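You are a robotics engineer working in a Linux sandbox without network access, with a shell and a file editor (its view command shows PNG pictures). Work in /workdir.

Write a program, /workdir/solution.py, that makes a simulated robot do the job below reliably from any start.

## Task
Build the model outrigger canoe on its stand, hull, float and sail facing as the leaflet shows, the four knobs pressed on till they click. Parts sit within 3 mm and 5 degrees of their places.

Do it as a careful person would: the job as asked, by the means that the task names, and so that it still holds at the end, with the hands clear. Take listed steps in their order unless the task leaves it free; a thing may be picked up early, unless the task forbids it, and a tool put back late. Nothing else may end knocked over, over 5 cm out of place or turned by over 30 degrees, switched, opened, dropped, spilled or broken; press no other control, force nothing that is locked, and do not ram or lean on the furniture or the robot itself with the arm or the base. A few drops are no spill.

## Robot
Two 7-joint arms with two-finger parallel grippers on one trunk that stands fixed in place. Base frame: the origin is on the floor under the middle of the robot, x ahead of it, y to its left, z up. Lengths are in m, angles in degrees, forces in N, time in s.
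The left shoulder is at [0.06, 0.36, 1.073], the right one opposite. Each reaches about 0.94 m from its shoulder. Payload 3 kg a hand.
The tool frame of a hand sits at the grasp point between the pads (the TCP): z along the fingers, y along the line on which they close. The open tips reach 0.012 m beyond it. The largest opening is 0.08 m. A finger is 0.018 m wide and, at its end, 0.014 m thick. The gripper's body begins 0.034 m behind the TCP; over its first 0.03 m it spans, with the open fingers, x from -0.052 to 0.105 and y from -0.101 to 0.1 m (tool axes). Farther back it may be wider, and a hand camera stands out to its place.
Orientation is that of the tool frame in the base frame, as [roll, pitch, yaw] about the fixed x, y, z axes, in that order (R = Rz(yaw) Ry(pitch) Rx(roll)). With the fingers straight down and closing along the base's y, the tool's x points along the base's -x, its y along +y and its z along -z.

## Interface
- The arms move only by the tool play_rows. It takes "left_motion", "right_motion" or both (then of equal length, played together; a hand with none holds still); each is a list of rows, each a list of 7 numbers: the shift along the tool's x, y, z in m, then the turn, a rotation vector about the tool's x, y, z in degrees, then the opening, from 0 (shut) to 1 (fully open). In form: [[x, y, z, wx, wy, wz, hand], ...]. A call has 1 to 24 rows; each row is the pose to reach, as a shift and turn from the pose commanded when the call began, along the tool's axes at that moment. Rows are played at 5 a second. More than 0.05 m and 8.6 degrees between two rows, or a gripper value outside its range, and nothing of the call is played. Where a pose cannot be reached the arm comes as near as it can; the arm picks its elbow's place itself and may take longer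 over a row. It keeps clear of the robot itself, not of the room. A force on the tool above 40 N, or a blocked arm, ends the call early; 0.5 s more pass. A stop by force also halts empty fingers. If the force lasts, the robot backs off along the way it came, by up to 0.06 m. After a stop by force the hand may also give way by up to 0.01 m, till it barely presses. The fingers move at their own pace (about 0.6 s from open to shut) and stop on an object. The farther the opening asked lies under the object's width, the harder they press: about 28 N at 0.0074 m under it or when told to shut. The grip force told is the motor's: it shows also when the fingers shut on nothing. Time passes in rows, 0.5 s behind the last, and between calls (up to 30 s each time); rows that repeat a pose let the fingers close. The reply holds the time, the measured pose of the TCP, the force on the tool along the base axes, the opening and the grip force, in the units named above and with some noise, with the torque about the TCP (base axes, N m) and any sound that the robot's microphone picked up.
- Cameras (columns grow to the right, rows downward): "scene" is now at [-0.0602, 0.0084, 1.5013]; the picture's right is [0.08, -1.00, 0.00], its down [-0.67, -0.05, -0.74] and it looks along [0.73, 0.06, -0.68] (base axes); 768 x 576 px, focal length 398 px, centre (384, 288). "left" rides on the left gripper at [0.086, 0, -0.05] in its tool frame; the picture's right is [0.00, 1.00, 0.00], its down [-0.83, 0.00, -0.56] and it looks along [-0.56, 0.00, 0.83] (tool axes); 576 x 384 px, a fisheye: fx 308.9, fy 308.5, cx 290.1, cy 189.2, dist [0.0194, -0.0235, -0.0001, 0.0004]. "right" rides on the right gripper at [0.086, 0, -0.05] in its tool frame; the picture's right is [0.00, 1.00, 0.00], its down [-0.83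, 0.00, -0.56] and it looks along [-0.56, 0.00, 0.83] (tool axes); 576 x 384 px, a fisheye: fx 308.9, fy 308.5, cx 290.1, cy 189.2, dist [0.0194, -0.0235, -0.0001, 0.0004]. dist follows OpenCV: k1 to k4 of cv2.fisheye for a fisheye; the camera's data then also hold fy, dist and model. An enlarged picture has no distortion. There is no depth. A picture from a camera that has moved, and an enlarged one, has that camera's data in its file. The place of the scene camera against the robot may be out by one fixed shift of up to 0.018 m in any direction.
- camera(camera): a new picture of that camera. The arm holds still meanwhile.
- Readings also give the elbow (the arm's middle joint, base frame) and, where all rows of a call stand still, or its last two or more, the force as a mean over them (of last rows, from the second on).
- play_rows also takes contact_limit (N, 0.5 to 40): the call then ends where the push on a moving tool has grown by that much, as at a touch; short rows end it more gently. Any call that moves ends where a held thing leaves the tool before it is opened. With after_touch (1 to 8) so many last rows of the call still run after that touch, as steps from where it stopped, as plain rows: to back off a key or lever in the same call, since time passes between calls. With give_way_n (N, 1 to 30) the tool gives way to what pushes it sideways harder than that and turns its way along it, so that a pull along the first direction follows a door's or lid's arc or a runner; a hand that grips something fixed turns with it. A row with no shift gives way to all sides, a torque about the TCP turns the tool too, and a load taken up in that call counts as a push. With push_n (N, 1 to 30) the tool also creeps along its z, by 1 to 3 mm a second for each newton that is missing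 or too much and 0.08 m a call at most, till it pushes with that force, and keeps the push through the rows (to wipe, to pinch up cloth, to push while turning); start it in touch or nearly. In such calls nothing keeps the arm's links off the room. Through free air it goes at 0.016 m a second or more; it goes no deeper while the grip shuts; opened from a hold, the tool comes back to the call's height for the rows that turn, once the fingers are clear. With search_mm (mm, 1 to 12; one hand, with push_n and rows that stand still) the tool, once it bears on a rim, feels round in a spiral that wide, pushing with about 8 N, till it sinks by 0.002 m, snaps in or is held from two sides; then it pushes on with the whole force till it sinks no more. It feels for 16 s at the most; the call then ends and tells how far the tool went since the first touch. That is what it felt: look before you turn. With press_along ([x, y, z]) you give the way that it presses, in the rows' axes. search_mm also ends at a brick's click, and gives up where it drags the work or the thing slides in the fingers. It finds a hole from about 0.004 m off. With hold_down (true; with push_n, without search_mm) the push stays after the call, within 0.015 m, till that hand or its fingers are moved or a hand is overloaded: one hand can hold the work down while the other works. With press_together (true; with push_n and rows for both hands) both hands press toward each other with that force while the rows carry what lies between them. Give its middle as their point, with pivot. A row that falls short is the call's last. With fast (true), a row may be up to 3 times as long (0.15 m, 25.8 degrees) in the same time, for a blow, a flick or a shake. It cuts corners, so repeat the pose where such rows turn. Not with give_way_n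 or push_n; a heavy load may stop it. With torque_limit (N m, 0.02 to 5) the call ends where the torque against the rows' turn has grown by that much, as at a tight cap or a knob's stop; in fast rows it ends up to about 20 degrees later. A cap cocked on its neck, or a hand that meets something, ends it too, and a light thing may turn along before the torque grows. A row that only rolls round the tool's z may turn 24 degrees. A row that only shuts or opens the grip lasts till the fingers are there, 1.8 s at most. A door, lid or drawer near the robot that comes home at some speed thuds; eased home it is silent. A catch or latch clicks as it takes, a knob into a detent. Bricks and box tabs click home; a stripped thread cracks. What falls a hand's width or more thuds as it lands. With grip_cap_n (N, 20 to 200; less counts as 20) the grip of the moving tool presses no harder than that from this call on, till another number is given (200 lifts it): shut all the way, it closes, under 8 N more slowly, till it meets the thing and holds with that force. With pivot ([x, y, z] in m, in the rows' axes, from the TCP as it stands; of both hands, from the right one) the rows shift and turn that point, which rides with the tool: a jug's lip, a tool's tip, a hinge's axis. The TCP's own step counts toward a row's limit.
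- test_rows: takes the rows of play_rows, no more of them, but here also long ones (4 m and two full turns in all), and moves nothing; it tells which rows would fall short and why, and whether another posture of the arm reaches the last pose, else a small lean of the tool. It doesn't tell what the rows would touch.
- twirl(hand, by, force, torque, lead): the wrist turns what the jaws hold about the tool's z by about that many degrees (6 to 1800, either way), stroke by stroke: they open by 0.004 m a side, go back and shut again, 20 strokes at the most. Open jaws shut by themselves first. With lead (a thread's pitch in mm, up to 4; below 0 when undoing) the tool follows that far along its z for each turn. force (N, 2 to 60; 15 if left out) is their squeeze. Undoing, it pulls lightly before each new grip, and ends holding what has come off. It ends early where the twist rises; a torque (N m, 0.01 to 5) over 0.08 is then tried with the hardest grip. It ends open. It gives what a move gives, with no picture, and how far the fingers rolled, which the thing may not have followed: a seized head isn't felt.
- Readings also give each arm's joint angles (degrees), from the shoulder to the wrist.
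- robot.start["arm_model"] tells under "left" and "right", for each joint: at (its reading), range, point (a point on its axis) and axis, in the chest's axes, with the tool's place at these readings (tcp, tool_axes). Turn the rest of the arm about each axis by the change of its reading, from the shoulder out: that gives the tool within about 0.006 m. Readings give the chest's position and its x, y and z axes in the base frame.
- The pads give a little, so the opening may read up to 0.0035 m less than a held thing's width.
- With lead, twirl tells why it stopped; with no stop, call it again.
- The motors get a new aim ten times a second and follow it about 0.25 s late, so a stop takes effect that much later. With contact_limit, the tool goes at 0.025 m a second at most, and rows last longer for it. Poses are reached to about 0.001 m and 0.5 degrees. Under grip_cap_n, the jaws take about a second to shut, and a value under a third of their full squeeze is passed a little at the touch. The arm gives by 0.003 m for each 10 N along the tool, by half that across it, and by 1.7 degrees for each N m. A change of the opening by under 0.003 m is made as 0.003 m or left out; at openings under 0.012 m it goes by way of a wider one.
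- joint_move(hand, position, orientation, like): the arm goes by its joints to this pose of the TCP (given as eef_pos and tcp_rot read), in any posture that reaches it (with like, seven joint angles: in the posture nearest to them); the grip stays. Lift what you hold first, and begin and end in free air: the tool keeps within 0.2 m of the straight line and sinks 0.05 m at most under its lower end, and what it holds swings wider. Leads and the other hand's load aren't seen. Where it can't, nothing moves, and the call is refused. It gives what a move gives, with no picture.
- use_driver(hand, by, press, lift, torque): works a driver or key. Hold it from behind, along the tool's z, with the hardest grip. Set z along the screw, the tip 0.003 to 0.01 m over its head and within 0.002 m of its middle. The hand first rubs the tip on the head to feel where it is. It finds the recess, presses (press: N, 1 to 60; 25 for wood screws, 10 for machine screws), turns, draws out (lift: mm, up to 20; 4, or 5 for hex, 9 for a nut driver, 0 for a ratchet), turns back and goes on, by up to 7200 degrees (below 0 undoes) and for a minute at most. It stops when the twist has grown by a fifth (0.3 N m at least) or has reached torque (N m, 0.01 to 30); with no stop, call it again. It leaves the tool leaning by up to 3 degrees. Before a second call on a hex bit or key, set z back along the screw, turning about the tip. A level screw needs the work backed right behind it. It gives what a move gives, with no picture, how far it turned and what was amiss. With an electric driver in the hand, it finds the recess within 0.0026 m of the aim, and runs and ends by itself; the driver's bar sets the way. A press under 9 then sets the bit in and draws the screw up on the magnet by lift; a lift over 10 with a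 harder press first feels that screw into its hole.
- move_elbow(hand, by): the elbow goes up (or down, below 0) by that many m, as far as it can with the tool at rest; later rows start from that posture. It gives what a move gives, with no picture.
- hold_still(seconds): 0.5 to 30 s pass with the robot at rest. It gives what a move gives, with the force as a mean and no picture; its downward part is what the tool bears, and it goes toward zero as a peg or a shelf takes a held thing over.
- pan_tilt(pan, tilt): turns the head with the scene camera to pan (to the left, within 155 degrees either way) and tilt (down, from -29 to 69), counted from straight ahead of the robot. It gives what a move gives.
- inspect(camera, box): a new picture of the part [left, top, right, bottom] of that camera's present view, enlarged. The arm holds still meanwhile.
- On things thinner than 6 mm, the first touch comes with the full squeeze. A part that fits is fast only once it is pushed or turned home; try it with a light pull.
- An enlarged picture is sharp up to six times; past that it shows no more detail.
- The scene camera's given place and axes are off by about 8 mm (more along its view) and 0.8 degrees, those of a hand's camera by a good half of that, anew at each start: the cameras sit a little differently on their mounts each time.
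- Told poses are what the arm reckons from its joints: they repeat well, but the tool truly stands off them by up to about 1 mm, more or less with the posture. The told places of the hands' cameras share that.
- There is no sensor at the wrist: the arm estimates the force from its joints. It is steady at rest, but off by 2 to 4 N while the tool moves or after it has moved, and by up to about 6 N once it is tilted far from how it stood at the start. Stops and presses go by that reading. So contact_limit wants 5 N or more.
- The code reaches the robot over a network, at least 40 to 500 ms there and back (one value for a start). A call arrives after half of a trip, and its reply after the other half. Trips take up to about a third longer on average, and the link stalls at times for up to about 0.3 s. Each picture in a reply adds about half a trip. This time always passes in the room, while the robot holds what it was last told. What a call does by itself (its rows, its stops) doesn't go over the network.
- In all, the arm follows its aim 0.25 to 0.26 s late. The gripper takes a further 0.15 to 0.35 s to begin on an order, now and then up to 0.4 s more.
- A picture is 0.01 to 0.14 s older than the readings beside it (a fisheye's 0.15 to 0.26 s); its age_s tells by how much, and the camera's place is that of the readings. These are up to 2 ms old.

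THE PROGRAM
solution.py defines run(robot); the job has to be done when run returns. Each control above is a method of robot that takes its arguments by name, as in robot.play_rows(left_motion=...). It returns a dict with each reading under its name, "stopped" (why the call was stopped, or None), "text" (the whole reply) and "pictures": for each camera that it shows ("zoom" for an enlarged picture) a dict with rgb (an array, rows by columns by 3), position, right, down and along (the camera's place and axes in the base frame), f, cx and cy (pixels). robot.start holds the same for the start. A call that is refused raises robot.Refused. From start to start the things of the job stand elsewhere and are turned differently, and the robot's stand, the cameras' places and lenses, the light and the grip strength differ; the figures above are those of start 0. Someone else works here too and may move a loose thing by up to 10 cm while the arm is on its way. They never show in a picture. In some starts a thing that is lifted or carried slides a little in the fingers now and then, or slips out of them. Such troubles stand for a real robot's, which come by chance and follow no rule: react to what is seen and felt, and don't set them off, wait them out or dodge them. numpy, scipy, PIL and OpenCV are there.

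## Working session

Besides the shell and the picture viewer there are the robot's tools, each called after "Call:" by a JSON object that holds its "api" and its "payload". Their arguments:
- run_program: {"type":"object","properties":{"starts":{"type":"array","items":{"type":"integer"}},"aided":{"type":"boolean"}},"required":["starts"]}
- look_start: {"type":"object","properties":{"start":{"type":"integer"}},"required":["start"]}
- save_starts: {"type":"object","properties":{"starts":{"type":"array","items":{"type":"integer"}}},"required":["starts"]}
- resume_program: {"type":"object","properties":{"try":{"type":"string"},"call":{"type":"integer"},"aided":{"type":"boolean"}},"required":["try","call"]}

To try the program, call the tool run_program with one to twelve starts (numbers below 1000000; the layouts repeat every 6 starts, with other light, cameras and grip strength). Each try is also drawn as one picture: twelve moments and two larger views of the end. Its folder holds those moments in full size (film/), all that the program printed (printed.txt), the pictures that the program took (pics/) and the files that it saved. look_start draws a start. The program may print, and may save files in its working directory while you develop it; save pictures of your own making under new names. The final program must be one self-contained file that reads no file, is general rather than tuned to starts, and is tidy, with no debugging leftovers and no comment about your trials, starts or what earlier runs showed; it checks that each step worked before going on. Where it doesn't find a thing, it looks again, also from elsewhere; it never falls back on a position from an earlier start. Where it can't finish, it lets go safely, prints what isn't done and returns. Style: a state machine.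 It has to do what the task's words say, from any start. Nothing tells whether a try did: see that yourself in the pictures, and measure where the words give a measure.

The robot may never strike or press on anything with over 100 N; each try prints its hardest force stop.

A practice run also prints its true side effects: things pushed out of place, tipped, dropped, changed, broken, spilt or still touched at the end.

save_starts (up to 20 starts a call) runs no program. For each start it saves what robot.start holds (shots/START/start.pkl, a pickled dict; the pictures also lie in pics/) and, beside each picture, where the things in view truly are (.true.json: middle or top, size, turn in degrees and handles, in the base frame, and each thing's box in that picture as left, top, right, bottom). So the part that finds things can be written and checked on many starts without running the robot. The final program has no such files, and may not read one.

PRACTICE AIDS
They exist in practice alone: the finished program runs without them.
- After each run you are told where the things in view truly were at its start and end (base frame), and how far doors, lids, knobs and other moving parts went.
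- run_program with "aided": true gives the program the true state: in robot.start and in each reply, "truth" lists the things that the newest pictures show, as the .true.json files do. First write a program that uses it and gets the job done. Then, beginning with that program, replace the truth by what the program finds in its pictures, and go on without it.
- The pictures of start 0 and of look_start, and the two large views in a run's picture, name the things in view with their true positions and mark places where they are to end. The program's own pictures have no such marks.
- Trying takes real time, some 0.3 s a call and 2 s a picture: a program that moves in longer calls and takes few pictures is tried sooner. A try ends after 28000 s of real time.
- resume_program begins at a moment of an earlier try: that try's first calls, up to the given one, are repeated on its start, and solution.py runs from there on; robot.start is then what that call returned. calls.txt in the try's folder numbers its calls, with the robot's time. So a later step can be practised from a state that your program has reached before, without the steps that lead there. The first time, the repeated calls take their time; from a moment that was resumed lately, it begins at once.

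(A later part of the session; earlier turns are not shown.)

View /workdir/pics/m.png

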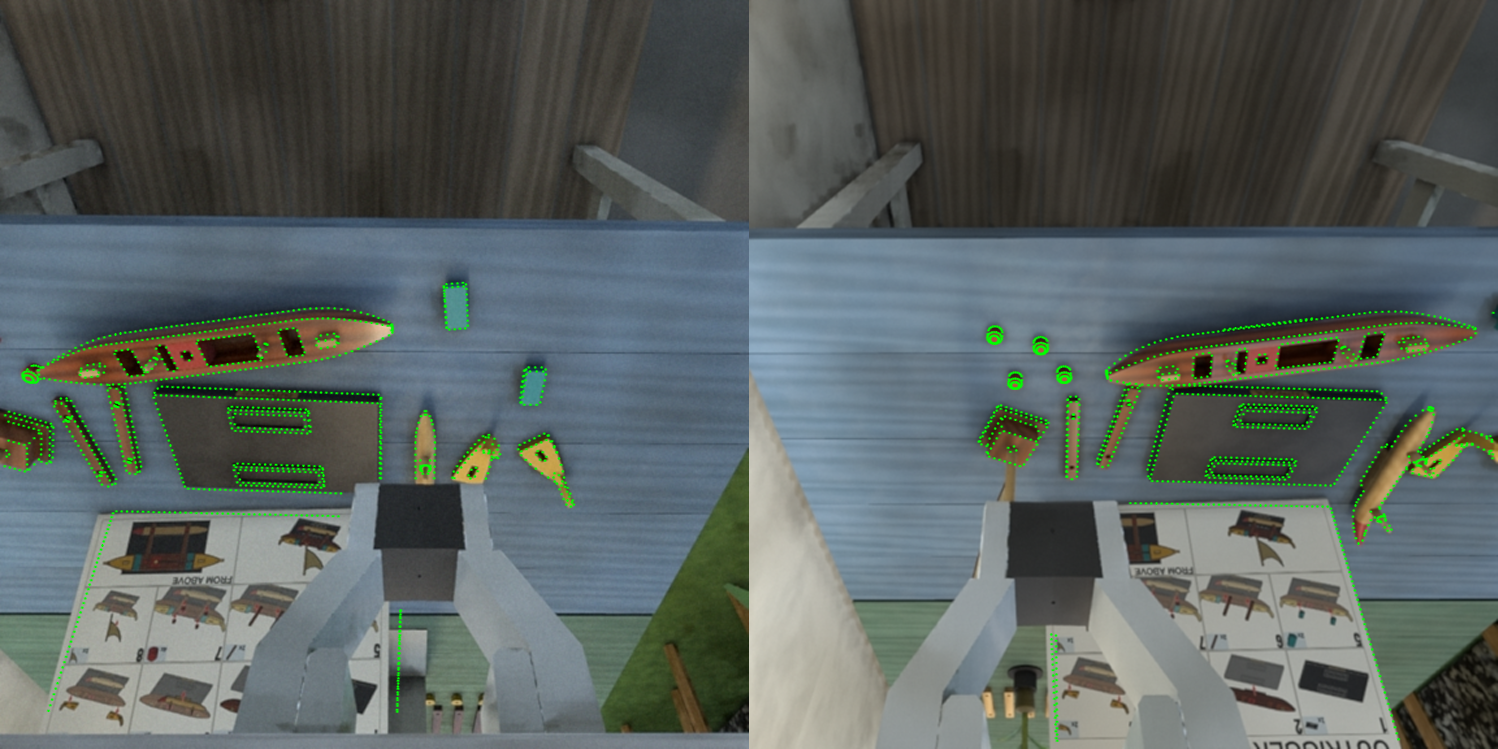

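```bash
cd /workdir && ls && wc -l src/*.py dev/*.py && cat src/10_geometry.py src/20_shapes.py
```

```text
dev
pics
runs
shots
solution.py
src
start0
    83 src/10_geometry.py
   126 src/20_shapes.py
   144 src/30_parts.py
   294 src/40_fit.py
   195 src/50_arms.py
   225 src/60_room.py
    70 src/70_sight.py
   279 src/80_job.py
    69 dev/ba.py
    70 dev/base.py
    10 dev/build.py
    37 dev/explore_common.py
    41 dev/fingerba.py
    30 dev/fingercal.py
    85 dev/hooks.py
    25 dev/kin.py
    48 dev/lib.py
     8 dev/mont.py
   107 dev/old_fit.py
   111 dev/old_shapes.py
    19 dev/oldlib.py
    64 dev/pmodels.py
    18 dev/rect.py
    28 dev/x_motion.py
    20 dev/x_motion2.py
  2206 total
import itertools
from dataclasses import dataclass, field
from functools import cached_property

import cv2
import numpy as np
from scipy.spatial import ConvexHull, cKDTree
from scipy.spatial.transform import Rotation

MM = 0.001
DEG = np.pi / 180
UP = np.array([0.0, 0.0, 1.0])


# ---------------------------------------------------------------- geometry

def turn(axis, degrees):
    """Rotation matrix about the axis 'x', 'y' or 'z'."""
    return Rotation.from_euler(axis, degrees, degrees=True).as_matrix()


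def frame(position=(0, 0, 0), rotation=np.eye(3)):
    pose = np.eye(4)
    pose[:3, :3], pose[:3, 3] = rotation, position
    return pose


def flat(x, y, z, yaw=0.0):
    return frame((x, y, z), turn('z', yaw))


def inverse(pose):
    return frame(-pose[:3, :3].T @ pose[:3, 3], pose[:3, :3].T)


def carry(pose, points):
    return np.asarray(points) @ pose[:3, :3].T + pose[:3, 3]


def shifted(pose, shift):
    return frame(pose[:3, 3] + shift, pose[:3, :3])


def raised(pose, height):
    return shifted(pose, UP * height)


def rotvec(rotation):
    return Rotation.from_matrix(rotation).as_rotvec()


def nudged(pose, step):
    """The pose shifted by step[:3] and turned about its own origin by step[3:]."""
    return frame(pose[:3, 3] + step[:3], Rotation.from_rotvec(step[3:]).as_matrix() @ pose[:3, :3])


def difference(pose, origin):
    """The step that nudges origin onto pose."""
    return np.r_[pose[:3, 3] - origin[:3, 3], rotvec(pose[:3, :3] @ origin[:3, :3].T)]


def apart(a, b):
    """Distance and angle (degrees) between two poses."""
    step = difference(a, b)
    return np.linalg.norm(step[:3]), np.linalg.norm(step[3:]) / DEG


def between(a, b, share):
    return nudged(a, difference(b, a) * share)


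def yaw_of(pose):
    return np.arctan2(pose[1, 0], pose[0, 0]) / DEG


def lean_of(pose):
    return np.arccos(np.clip(pose[2, 2], -1, 1)) / DEG


def unit(vectors):
    return vectors / (np.linalg.norm(vectors, axis=-1, keepdims=True) + 1e-12)


# ------------------------------------------------------------------ shapes

class Shape:
    """A rigid shape made of lofted solids and rims of holes. It is described in mm."""

    def __init__(self):
        self.blocks, self.quads, self.lines = [], [], []

    def loft(self, rings, colour, convex=True, crease=32, drawn=True):
        rings = np.array(rings, float) * MM
        ahead = np.roll(rings, -1, 1)
        centres = rings.mean(1, keepdims=True)
        sides = unit(np.cross(ahead[1:] - rings[:-1], rings[1:] - ahead[:-1]))
        outward = (rings + ahead) / 2 - centres
        sides *= np.sign(np.sum(sides * (outward[1:] + outward[:-1])))
        caps = []
        for end, inner in ((0, 1), (-1, -2)):
            normal = unit(np.cross(rings[end] - centres[end], ahead[end] - centres[end]).sum(0))
            normal *= np.sign(normal @ (centres[end] - centres[inner])[0])
            caps.append(np.broadcast_to(normal, (1, *rings.shape[1:])))
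            self.quads += [(a, b, centres[end, 0], centres[end, 0]) for a, b in zip(rings[end], ahead[end])]
        self.quads += zip(*(c.reshape(-1, 3) for c in (rings[:-1], ahead[:-1], ahead[1:], rings[1:])))
        faces = np.concatenate([caps[0], sides, caps[1]])
        solid = len(self.blocks)
        if drawn:
            self._add_lines(rings, ahead, faces[:-1], faces[1:], crease, solid)
            self._add_lines(rings[:-1], rings[1:], sides, np.roll(sides, 1, 1), crease, solid)
        pieces = [rings] if convex else [rings[i:i + 2] for i in range(len(rings) - 1)]
        self.blocks += [(piece.reshape(-1, 3), colour, solid) for piece in pieces]
        return solid

    def _add_lines(self, start, end, left, right, crease, solid):
        start, end, left, right = (a.reshape(-1, 3) for a in (start, end, left, right))
        sharp = np.sum(left * right, 1) <= np.cos(crease * DEG)
        self.lines.append(np.c_[start, end, left, right, sharp, np.full(len(start), solid)])

    def prism(self, outline, low, high, colour, **options):
        return self.loft([[(x, y, z) for x, y in outline] for z in (low, high)], colour, **options)

    def box(self, x, y, z, colour, **options):
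        return self.prism(rectangle(x, y), *z, colour, **options)

    def lathe(self, x, y, profile, colour, sides=20, **options):
        return self.loft([[(a, b, z) for a, b in circle(x, y, r, sides)] for z, r in profile], colour, **options)

    def rim(self, ring, normal, solid):
        """The outline of a hole in a flat face."""
        ring = np.array(ring, float) * MM
        normals = np.broadcast_to(np.array(normal, float), ring.shape)
        self._add_lines(ring, np.roll(ring, -1, 0), normals, normals, 0, solid)

    def wire(self, start, end):
        """A bare edge that shows from every side."""
        self._add_lines(np.array(start) * MM, np.array(end) * MM, UP, -UP, 0, -2)

    def finish(self):
        self.lines = np.concatenate(self.lines) if self.lines else np.zeros((0, 14))
        self.corners = np.concatenate([block[0] for block in self.blocks])
        self.low, self.high = self.corners.min(0), self.corners.max(0)
        self.middle = (self.low + self.high) / 2
        self.radius = np.linalg.norm(self.corners - self.middle, axis=1).max()
        self.planes = [np.unique(ConvexHull(block[0]).equations.round(5), axis=0) for block in self.blocks]
        return self

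    @cached_property
    def cloud(self):
        """Points all over the surface, a few mm apart."""
        pitch, points = max(3 * MM, self.radius / 35), []
        for a, b, c, d in self.quads:
            u = np.linspace(0, 1, 2 + int(np.linalg.norm(b - a) / pitch))[:, None, None]
            v = np.linspace(0, 1, 2 + int(np.linalg.norm(d - a) / pitch))[None, :, None]
            points.append(((a + u * (b - a)) * (1 - v) + (d + u * (c - d)) * v).reshape(-1, 3))
        points = np.concatenate(points)
        return points[np.unique(np.round(points / (0.6 * pitch)), axis=0, return_index=True)[1]]

    @cached_property
    def paint(self):
        """Points spread through the shape, by colour, with the colour's share of a match."""
        random, groups = np.random.default_rng(0), {}
        for (corners, colour, _), planes in zip(self.blocks, self.planes):
            points = random.uniform(corners.min(0), corners.max(0), (3000, 3))
            points = points[np.all(points @ planes[:, :3].T + planes[:, 3] < 0, 1)]
            groups.setdefault(colour, []).append((points, np.full(len(points), ConvexHull(corners).area / len(points))))
        paint = []
        for colour, parts in groups.items():
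            points, area = (np.concatenate(part) for part in zip(*parts))
            share = 0.15 if paint else 1.15 - 0.15 * len(groups)
            paint.append((colour, random.choice(points, int(110 * share), p=area / area.sum())))
        return paint

    def hides(self, eye, points, solids):
        """Which points lie behind this shape. A point isn't hidden by the solid that it belongs to."""
        rays = points - eye
        reach = 1 - 0.3 * MM / np.linalg.norm(rays, axis=1)
        hidden = np.zeros(len(points), bool)
        for (corners, _, solid), planes in zip(self.blocks, self.planes):
            centre = corners.mean(0) - eye
            size = np.linalg.norm(corners - eye - centre, axis=1).max()
            near = np.linalg.norm(np.cross(unit(rays), centre), axis=1) < size
            index = np.flatnonzero(near & ~hidden & (solids != solid))
            rate = rays[index] @ planes[:, :3].T
            rate[np.abs(rate) < 1e-12] = 1e-12
            crossing = -(planes[:, :3] @ eye + planes[:, 3] + 0.03 * MM) / rate
            enter = np.where(rate < 0, crossing, 0).max(1, initial=0)
            leave = np.where(rate > 0, crossing, 1).min(1, initial=1)
            hidden[index] = enter < np.minimum(leave, reach[index])
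        return hidden


def rectangle(x, y):
    return [(x[0], y[0]), (x[1], y[0]), (x[1], y[1]), (x[0], y[1])]


def circle(x, y, radius, sides=20):
    angles = np.arange(sides) * 2 * np.pi / sides
    return list(zip(x + radius * np.cos(angles), y + radius * np.sin(angles)))


def at_height(outline, z):
    return [(x, y, z) for x, y in outline]


def span(size, middle=0.0):
    return middle - size / 2, middle + size / 2
```

```bash
cd /workdir && cat src/30_parts.py src/40_fit.py
```

```text
# ------------------------------------------------- the kit and the gripper (mm)

DECK, PIN_X, PEG_X, SEAT_X, STEP_X = 46, 58, 122, 85, 24
PLATE, HULL_Y, FLOAT_Y = 16, 46, -50


def stand_shape():
    shape = Shape()
    shape.box(span(260), span(160), (0, PLATE), 'dark')
    for y, inner, outer in ((45.8, (103.2, 24.1), (112, 34.5)), (-50.2, (83, 21.7), (92, 32.7))):
        cradle = shape.box(span(outer[0]), span(outer[1], y), (PLATE, 21.8), 'dark')
        shape.rim(at_height(rectangle(span(inner[0]), span(inner[1], y)), 21.8), UP, cradle)
    return shape.finish()


def add_pin(shape, x):
    shape.lathe(x, 0, [(DECK, 3.05), (62, 3.05), (64, 1.75)], 'tan', crease=50)


def hull_shape():
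    shape, deck = Shape(), 45.5
    stations = [(100, 24.2, 7), (125, 22, 9.6), (145, 17.45, 13.6), (165, 11.6, 21.9), (185, 4.2, 35.4)]
    stations = [(-x, width, bottom) for x, width, bottom in stations[::-1]] + stations
    angles = np.linspace(0, np.pi, 13)
    section = list(zip(np.sign(np.cos(angles)) * np.abs(np.cos(angles)) ** 0.62, np.abs(np.sin(angles)) ** 0.62))
    body = shape.loft([[(x, width * a, deck - (deck - bottom) * b) for a, b in section]
                       for x, width, bottom in stations], 'brown', crease=45)
    for x in ((-94.5, -75.7), (75.7, 94.5), (-50.5, 8), (40, 50.5)):
        shape.rim(at_height(rectangle(x, span(31.8)), deck), UP, body)
    shape.rim(at_height(rectangle(span(10.8, STEP_X), span(10.8)), deck), UP, body)
    shape.box((8, 40), span(31.8), (40, deck - 0.2), 'red', drawn=False)
    shape.box(span(99.7), span(21.4), (0, PLATE), 'brown')
    for side in (-1, 1):
        shape.box(span(20, side * 122.2), span(8), (deck, 56.4), 'tan')
        add_pin(shape, side * PIN_X)
    return shape.finish()


def float_shape():
    shape = Shape()
    stations = [(-122.6, 3.5, 19), (-110, 7.4, 19), (-90, 11.3, 19), (-70, 12.1, 19), (70, 12.1, 19),
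                (90, 11, 21.3), (110, 7.4, 29.3), (125.4, 3.3, 39)]
    rings = [[(x, y, z + rise) for y, rise in circle(0, 0, radius)] for x, radius, z in stations]
    shape.loft(rings, 'tan', convex=False, crease=50)
    shape.blocks[-2:] = [(corners, 'red', solid) for corners, _, solid in shape.blocks[-2:]]
    shape.box(span(79.8), span(19.4), (0, PLATE), 'tan')
    for side in (-1, 1):
        shape.lathe(side * PIN_X, 0, [(28, 6), (DECK, 6)], 'tan')
        add_pin(shape, side * PIN_X)
    return shape.finish()


def cover_shape():
    shape = Shape()
    side = [(-48, 20.9), (-36, 20.55), (-15, 18), (10, 12.35), (34.2, 5)]
    plate = shape.prism(side + [(x, -y) for x, y in side[::-1]], 0, 11.4, 'yellow')
    shape.rim(at_height(rectangle(span(21.2, -26), span(9)), 11.4), UP, plate)
    prow = [((13.1, 11.4), (33.9, 1.9)), ((28.5, 21.5), (44.85, 20)), ((35.65, 40.8), (48.3, 39.7)),
            ((42.7, 46.1), (42.8, 46))]
    shape.loft([[(a[0], -3.9, a[1]), (b[0], -3.9, b[1]), (b[0], 3.9, b[1]), (a[0], 3.9, a[1])] for a, b in prow],
               'yellow', convex=False)
    return shape.finish()


def seat_shape():
    shape = Shape()
    shape.box(span(21.7), span(47.6), (10.3, 18.3), 'teal')
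    shape.box(span(17.6), span(30.7), (0, 10.3), 'teal')
    return shape.finish()


def boom_shape():
    shape = Shape()
    bar = shape.box(span(145.1), span(13.9), (0.1, 9.7), 'brown')
    for x in (-47.9, 47.9):
        shape.rim(at_height(circle(x, 0, 3.75), 9.7), UP, bar)
        shape.rim(at_height(circle(x, 0, 3.75), 0.1), -UP, bar)
    return shape.finish()


def knob_shape():
    shape = Shape()
    body = shape.lathe(0, 0, [(0, 8), (11.7, 8), (14.85, 5.1)], 'red')
    shape.rim(at_height(circle(0, 0, 3.2), 0), -UP, body)
    return shape.finish()


def holder_shape():
    shape = Shape()
    shape.box(span(69.6), span(69.6), (0, 6.4), 'brown')
    block = shape.box(span(50), span(50), (6.4, 32), 'brown')
    shape.rim(at_height(rectangle(span(11.1), span(11.1)), 32), UP, block)
    return shape.finish()


def sail_shape():
    shape = Shape()
    shape.box(span(10), span(10), (0, 25), 'tan')
    shape.lathe(0, 0, [(25, 6), (225, 6)], 'tan', sides=16)
    ribs = [(-6, 59, 194.5), (-35.5, 71.7, 170.7), (-53.1, 79.6, 164.8), (-65.8, 91.8, 160.5), (-94.2, 119, 172.4),
            (-118, 164, 203), (-124, 203, 205.7)]
    shape.loft([[(x, -1.5, low), (x, 1.5, low), (x, 1.5, high), (x, -1.5, high)] for x, low, high in ribs],
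               'tan', convex=False)
    return shape.finish()


def leaflet_shape():
    shape = Shape()
    shape.loft([[(x, -96, 0), (x, 96, 0), (x, 38, 265)] for x in (-210, 210)], 'white')
    shape.box(span(420), (-112, -100), (0, 0.2), 'table', drawn=False)
    return shape.finish()


SHAPES = dict(stand=stand_shape(), hull=hull_shape(), float=float_shape(), cover=cover_shape(), seat=seat_shape(),
              boom=boom_shape(), knob=knob_shape(), holder=holder_shape(), sail=sail_shape(), leaflet=leaflet_shape())


CAMERA_MOUNT = frame((0.086, 0, -0.048), turn('y', -34.3) @ turn('z', 90))
FINGER_EDGES = [((6.22, 1.5, 12.99), (7.6, 12, 12.17)), ((8.96, 1, -4.11), (9, 8.5, -4.25)),
                ((-8.96, 1, -4.11), (-9, 7.5, -4.25)), ((9.16, 9.51, 8.55), (9.52, 9.44, -5.5)),
                ((9.44, 14.28, 8.61), (9.63, 14.35, -5.49)), ((9.73, 16.67, -6.53), (11.12, 25.06, -21.18)),
                ((-8.7, 9.09, -6.72), (-9.46, 15.53, -18.03))]


def finger_edges(width):
    """The straight edges of the fingers that the hand's own camera sees, in the tool frame."""
    shape = Shape()
    shape.box(span(40), span(200), (-100, -60), 'grey', drawn=False)
    for side, ends in itertools.product((-1, 1), FINGER_EDGES):
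        shape.wire(*((x, side * (y + width / MM / 2), z) for x, y, z in ends))
    return shape.finish()


def gripper_cover(width):
    """What the gripper hides from its own camera, with a small margin."""
    shape, gap = Shape(), width / MM / 2
    for side in (-1, 1):
        for sections in (((11.5, 9.5, -0.5, 15), (-5, 10, -0.5, 16)), ((-5, 10.5, 7, 17), (-36, 14, 12, 36))):
            shape.loft([at_height(rectangle((-x, x), (side * (gap + near), side * (gap + far))), z)
                        for z, x, near, far in sections], 'grey', drawn=False)
    shape.box(span(45), span(204), (-100, -34), 'grey', drawn=False)
    return shape.finish()


# ----------------------------------------------------- fitting shapes to edges

DIRECTIONS = 12
TABLE_TINT = -0.14 - 0.12j
HUES = dict(teal=(180, 28, 0.15, 9), red=(2, 15, 0.33, 9), brown=(25, 29, 0.11, 9), tan=(63, 12, 0.15, 0.52),
            yellow=(73, 10, 0.36, 9))


class View:
    """An undistorted picture and the pose of its camera (x right, y down, z along)."""

    def __init__(self, picture, pose, covers=()):
        self.rgb, self.f, self.pose, self.covers = picture['rgb'], picture['f'], pose, list(covers)
        self.centre = np.array([picture['cx'], picture['cy']]) - 0.5
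        self.size = np.array(self.rgb.shape[1::-1])
        soft = np.sqrt(cv2.GaussianBlur(self.rgb.astype(np.float32), (0, 0), 0.9) + 4)
        self.features = soft @ np.array([[0.5, 1.2, 0.6], [0.5, -1.2, 0.6], [0.5, 0, -1.2]], np.float32)
        self._gradients = [cv2.Sobel(self.features, cv2.CV_32F, *axis) / 8 for axis in ((1, 0), (0, 1))]
        self.grain = 0.03 + 3 * np.median(np.linalg.norm(self._gradients[0][::4, ::4], axis=2))
        self._edges = {}

    def project(self, points):
        local = (points - self.pose[:3, 3]) @ self.pose[:3, :3]
        return self.centre + self.f * local[..., :2] / np.maximum(local[..., 2:], 1e-3)

    def scale(self, point):
        """Pixels per metre at this point."""
        return self.f / max((point - self.pose[:3, 3]) @ self.pose[:3, 2], 0.03)

    def onto_height(self, pixels, z):
        local = (np.atleast_2d(pixels) - self.centre) / self.f
        rays = np.c_[local, np.ones(len(local))] @ self.pose[:3, :3].T
        return self.pose[:3, 3] + rays * (z - self.pose[2, 3]) / np.minimum(rays[:, 2:], -1e-3)

    def inside(self, pixels, margin=3):
        return np.all((pixels > margin) & (pixels < self.size - 1 - margin), -1)

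    def at(self, pixels):
        """Row and column of the nearest pixels."""
        whole = np.clip(np.rint(pixels), 0, self.size - 1).astype(np.intp)
        return whole[..., 1], whole[..., 0]

    def hidden(self, points, scene, owner=None, solids=None):
        """Which points lie behind one of the (shape, pose) pairs; solids belong to the pair owner."""
        eye, none = self.pose[:3, 3], np.full(len(points), -1)
        hidden = np.zeros(len(points), bool)
        rays = unit(points - eye)
        for pair in scene + self.covers:
            shape, back = pair[0], inverse(pair[1])
            off_ray = np.linalg.norm(np.cross(rays, carry(pair[1], shape.middle) - eye), axis=1)
            index = np.flatnonzero((off_ray < shape.radius) & ~hidden)
            if len(index):
                own = solids if pair is owner else none
                hidden[index] = shape.hides(carry(back, eye), carry(back, points[index]), own[index])
        return hidden

    def silhouette(self, scene):
        mask = np.zeros(self.rgb.shape[:2], np.uint8)
        for shape, pose in scene:
            for corners, _, _ in shape.blocks:
                pixels = np.clip(self.project(carry(pose, corners)), -1e4, 1e4)
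                cv2.fillConvexPoly(mask, cv2.convexHull(np.rint(pixels).astype(np.int32)), 1)
        return mask

    @cached_property
    def colours(self):
        """A mask for each colour of the kit; the blue table top serves as the white balance."""
        logs = np.log(cv2.GaussianBlur(self.rgb.astype(np.float32), (0, 0), 0.7) + 6)
        light, tint = logs.mean(2), (logs[..., 0] - logs[..., 1]) + 1j * (logs[..., 1] - logs[..., 2])
        table = (np.abs(tint - TABLE_TINT) < 0.1) & (self.silhouette(self.covers) == 0)
        if table.mean() > 0.02:
            tint = tint + TABLE_TINT - np.median(tint.real[table]) - 1j * np.median(tint.imag[table])
        bright = light > (np.median(light[table]) if table.any() else light.mean()) - 0.25
        depth = np.abs(tint)
        masks = {name: (np.abs(np.angle(tint * np.exp(-1j * hue * DEG))) < width * DEG) & (low < depth) & (depth < high)
                 for name, (hue, width, low, high) in HUES.items()}
        return dict(masks, table=np.abs(tint - TABLE_TINT) < 0.07, dark=(depth < 0.11) & ~bright,
                    white=(depth < 0.11) & bright)

    def edges(self, blur):
        """Per direction across an edge: how near each pixel is to such an edge (0 to 1)."""
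        if 0 not in self._edges:
            gx, gy = self._gradients
            xx, xy, yy = (np.einsum('ijk,ijk->ij', a, b) for a, b in ((gx, gx), (gx, gy), (gy, gy)))
            power, across = xx + yy, np.arctan2(2 * xy, xx - yy) / 2
            grid = np.indices(power.shape, np.float32)[::-1].transpose(1, 2, 0)
            step = np.dstack([np.cos(across), np.sin(across)])
            sides = [cv2.remap(power, grid + side * step, None, cv2.INTER_LINEAR) for side in (-1, 1)]
            clear = (power >= np.maximum(*sides)) * power / (power + np.float32(2 * self.grain) ** 2)
            self._edges[0] = [clear * np.cos(across - np.float32(i * np.pi / DIRECTIONS)) ** 16
                              for i in range(DIRECTIONS)]
        if blur not in self._edges:
            self._edges[blur] = np.stack([np.tanh(cv2.GaussianBlur(layer, (0, 0), blur) * np.float32(3 * blur))
                                          for layer in self._edges[0]])
        return self._edges[blur]


class Outline:
    """Points on those edges of one shape that a view shows."""

    def __init__(self, view, shape, pose, scene, spacing=5):
        self.view, self.pose = view, pose
        lines = shape.lines
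        eye = carry(inverse(pose), view.pose[:3, 3])
        toward = unit(eye - (lines[:, 0:3] + lines[:, 3:6]) / 2)
        left, right = (np.sum(lines[:, i:i + 3] * toward, 1) for i in (6, 9))
        shown = (left * right < 0) | ((lines[:, 12] > 0) & (np.maximum(left, right) > 0.1))
        ends = view.project(carry(pose, lines[:, :6].reshape(-1, 2, 3)))
        length = np.linalg.norm(ends[:, 1] - ends[:, 0], axis=1)
        counts = np.where(shown & (length > 0.7) & (length < 6000), np.maximum(1, length // spacing), 0).astype(int)
        line = np.repeat(np.arange(len(lines)), counts)
        share = (np.arange(len(line)) - np.repeat(np.cumsum(counts) - counts, counts) + 0.5) / counts[line]
        local = lines[line, 0:3] + share[:, None] * (lines[line, 3:6] - lines[line, 0:3])
        points = carry(pose, local)
        keep = view.inside(view.project(points))
        own = (shape, pose)
        keep[keep] = ~view.hidden(points[keep], scene + [own], own, lines[line[keep], 13])
        self.line, self.share, self.local, self.points = line[keep], share[keep], local[keep], points[keep]
        self.weight = np.minimum(1, length / np.maximum(counts, 1) / spacing)[self.line]
        self.pixels = view.project(self.points)
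        self.along = unit(ends[self.line, 1] - ends[self.line, 0])
        self.normal = self.along[:, ::-1] * [1, -1]

    def __len__(self):
        return len(self.line)

    def scores(self, pixels, blur):
        """How well each set of pixels, taken for these points, lies on edges of the right direction."""
        angle = np.arctan2(self.normal[:, 1], self.normal[:, 0])
        direction = np.rint(angle / np.pi * DIRECTIONS).astype(int) % DIRECTIONS
        return self.view.edges(blur)[(direction, *self.view.at(pixels))] @ self.weight / (self.weight.sum() + 1e-9)

    def peaks(self, reach):
        """Per point and step across its edge: the offset of a contrast peak there, and how clear it is."""
        steps = np.arange(-reach - 2, reach + 2.25, 0.5)
        across = self.pixels[:, None] + steps[None, :, None] * self.normal[:, None]
        profile = 0
        for slide in (-2, 0, 2):
            grid = (across + slide * (self.along * self.weight[:, None])[:, None]).astype(np.float32)
            profile = profile + cv2.remap(self.view.features, grid, None, cv2.INTER_LINEAR,
                                          borderMode=cv2.BORDER_REPLICATE)
        contrast = np.linalg.norm(profile[:, 4:] - profile[:, :-4], axis=2) / 6
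        before, here, after = contrast[:, :-2], contrast[:, 1:-1], contrast[:, 2:]
        peak = (here > before) & (here >= after)
        fine = 0.25 * (after - before) / np.maximum(2 * here - before - after, 1e-6)
        return steps[3:-3] + np.clip(fine, -0.25, 0.25), peak * here ** 2 / (here ** 2 + self.view.grain ** 2)

    def slopes(self):
        """How a nudge of the pose moves each point across its edge, in pixels."""
        view = self.view
        local = (self.points - view.pose[:3, 3]) @ view.pose[:3, :3]
        depth = local[:, 2:]
        by_shift = np.c_[self.normal, -np.sum(self.normal * local[:, :2], 1, keepdims=True) / depth]
        by_shift = (view.f * by_shift / depth) @ view.pose[:3, :3].T
        return np.c_[by_shift, np.cross(self.points - self.pose[:3, 3], by_shift)]


@dataclass
class Fit:
    pose: np.ndarray
    spread: np.ndarray
    quality: float = 0.0
    points: float = 0.0
    colour: float = 0.0


def spread_of(mm, degrees, axes=np.eye(3), lever=np.zeros(3)):
    """Covariance of a nudge, from deviations along and about the axes; the turn's centre lies at -lever."""
    mix = np.kron(np.eye(2), axes)
    mix[:3, 3:] = np.cross(axes.T, lever).T
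    return mix @ np.diag(np.r_[np.ones(3) * mm * MM, np.ones(3) * degrees * DEG] ** 2) @ mix.T


def sift(view, shape, pose, spread, scene, count=3):
    """The few most promising poses within the spread, by ever finer random trials."""
    outline = Outline(view, shape, pose, scene, 4)
    if len(outline) > 250:
        outline = Outline(view, shape, pose, scene, len(outline) / 50)
    if len(outline) < 6:
        return [pose]
    random, root = np.random.default_rng(0), np.linalg.cholesky(spread + 1e-14 * np.eye(6))
    stride = np.percentile(np.linalg.norm(outline.slopes() @ root, axis=1), 80)
    arms, kept = outline.points - pose[:3, 3], np.zeros((1, 6))
    for share, trials in ((1.2, 4000), (0.3, 250), (0.1, 120)):
        draws = (kept[:, None] + share * random.normal(size=(len(kept), trials, 6))).reshape(-1, 6)
        draws = np.r_[kept, draws]
        steps = draws @ root.T
        turned = arms @ Rotation.from_rotvec(steps[:, 3:]).as_matrix().transpose(0, 2, 1)
        blur = float(np.clip(2 ** np.rint(np.log2(share * stride / 5 + 1e-3)), 1, 8))
        scores = outline.scores(view.project(turned + (pose[:3, 3] + steps[:, :3])[:, None]), blur)
        scores = scores - 0.002 * np.sum(draws ** 2, 1)
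        moves, best = steps @ outline.slopes().T, []
        while len(best) < (8 if share > 0.1 else count) and scores.max() > -1:
            best.append(scores.argmax())
            scores[np.abs(moves - moves[best[-1]]).mean(1) < 1.5 * blur] = -1
        kept = draws[best]
    return [nudged(pose, step) for step in kept @ root.T]


def refine(sightings, pose, expected, spread, scene):
    """Least squares on the edges that (view, shape) pairs show of one pose, which is expected within the spread."""
    known = np.linalg.inv(spread)
    fit = Fit(pose, spread)
    for widths in ((3.0, 2.5, 2.0, 1.6), (1.6, 1.3, 1.0, 1.0)):
        outlines = [Outline(view, shape, fit.pose, scene) for view, shape in sightings]
        outlines = [outline for outline in outlines if len(outline)]
        if sum(map(len, outlines)) < 6:
            return Fit(expected, spread)
        offsets, clear = (np.concatenate(part) for part in zip(*(outline.peaks(9) for outline in outlines)))
        slopes = np.concatenate([outline.slopes() for outline in outlines])
        weight = np.concatenate([outline.weight for outline in outlines])
        noise = np.concatenate([0.5 + (np.bincount(outline.line)[outline.line] + 3)
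                                * (0.1 * MM * outline.view.scale(fit.pose[:3, 3])) ** 2 for outline in outlines])
        off, step = difference(fit.pose, expected), np.zeros(6)
        for width in widths:
            pull = clear * np.exp(-0.5 * ((offsets - (slopes @ step)[:, None]) / width) ** 2)
            total = pull.sum(1)
            trust = weight * total / (total + 0.15) / noise
            information = slopes.T @ (slopes * trust[:, None]) + known
            target = np.sum(pull * offsets, 1) / (total + 1e-9)
            step = np.linalg.solve(information, slopes.T @ (trust * target) - known @ off)
        fit = Fit(nudged(fit.pose, step), np.linalg.inv(information), pull.max(1) @ weight / weight.sum(), weight.sum())
    return fit


def locate(view, shape, expected, spread, scene):
    """The best fit of a shape that is expected at a pose, within the spread."""
    fits = [refine([(view, shape)], pose, expected, spread, scene)
            for pose in sift(view, shape, expected, spread, scene)]
    return max(fits, key=lambda fit: fit.quality - 0.002 * surprise(fit.pose, expected, spread))


def surprise(pose, expected, spread):
    step = difference(pose, expected)
    return step @ np.linalg.solve(spread, step)


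def colour_votes(view, colour, blind):
    """Per pixel: for (1) or against (below 0) a thing of this colour; a pixel that is blind has no say."""
    votes = np.where(view.colours[colour], 1, np.where(view.colours['table'], -1, -0.3)).astype(np.float32)
    votes[blind] = votes[[0, -1]] = votes[:, [0, -1]] = 0
    return votes


def colour_match(view, shape, pose, scene):
    """The mean vote on those parts of the shape that are in sight; less where few of them are."""
    votes = []
    for colour, points in shape.paint:
        points = carry(pose, points)
        pixels = view.project(points)
        seen = view.inside(pixels) & ~view.hidden(points, scene)
        votes += list(colour_votes(view, colour, [])[view.at(pixels[seen])])
    return float(np.sum(votes)) / max(len(votes), 35)


def spot(view, shape, rests, scene, allowed, count=3):
    """Rough poses for a shape that rests somewhere in the view. Its rests are poses at x = y = 0."""
    blind = cv2.dilate(view.silhouette(scene + view.covers), np.ones((3, 3))) > 0
    votes = [colour_votes(view, colour, blind) for colour, _ in shape.paint]
    seeds = np.argwhere(votes[0] > 0)[:, ::-1]
    if len(seeds) < 12:
        return []
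    random, rests, body = np.random.default_rng(0), np.array(rests), shape.paint[0][1]

    def posed(rest, place):
        poses = rests[rest]
        poses[:, :3] = Rotation.from_rotvec(place[:, 2:] * UP).as_matrix() @ poses[:, :3]
        poses[:, :2, 3] += place[:, :2]
        return poses

    trials = 8000 + 3000 * len(rests)
    rest, place = random.integers(len(rests), size=trials), random.uniform(-np.pi, np.pi, (trials, 1)) * UP
    poses = posed(rest, place)
    points = np.einsum('nij,nj->ni', poses[:, :3, :3], random.choice(body, trials)) + poses[:, :3, 3]
    place[:, :2] = (view.onto_height(random.choice(seeds, trials), points[:, 2:]) - points)[:, :2]
    for share in (0.12, 0.06, 0.03, 0):
        poses = posed(rest, place)
        usable = allowed(poses)
        rest, place, poses = rest[usable], place[usable], poses[usable]
        scores, best = np.zeros(len(poses)), []
        for (_, points), vote in zip(shape.paint, votes):
            pixels = view.project(points @ poses[:, :3, :3].transpose(0, 2, 1) + poses[:, None, :3, 3])
            scores += vote[view.at(pixels)].sum(1)
        marks = (body[:8] @ poses[:, :3, :3].transpose(0, 2, 1) + poses[:, None, :3, 3]).reshape(-1, 24)
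        while len(best) < (24 if share else count) and scores.max(initial=0) > 0:
            best.append(scores.argmax())
            scores[np.abs(marks - marks[best[-1]]).mean(1) < 0.08 * shape.radius] = 0
        if not share or not best:
            return list(poses[best])
        shake = random.normal(size=(len(best), 100, 3)) * [shape.radius, shape.radius, 2] * share
        shake[:, 0] = 0
        rest, place = np.repeat(rest[best], 100), (place[best, None] + shake).reshape(-1, 3)
```

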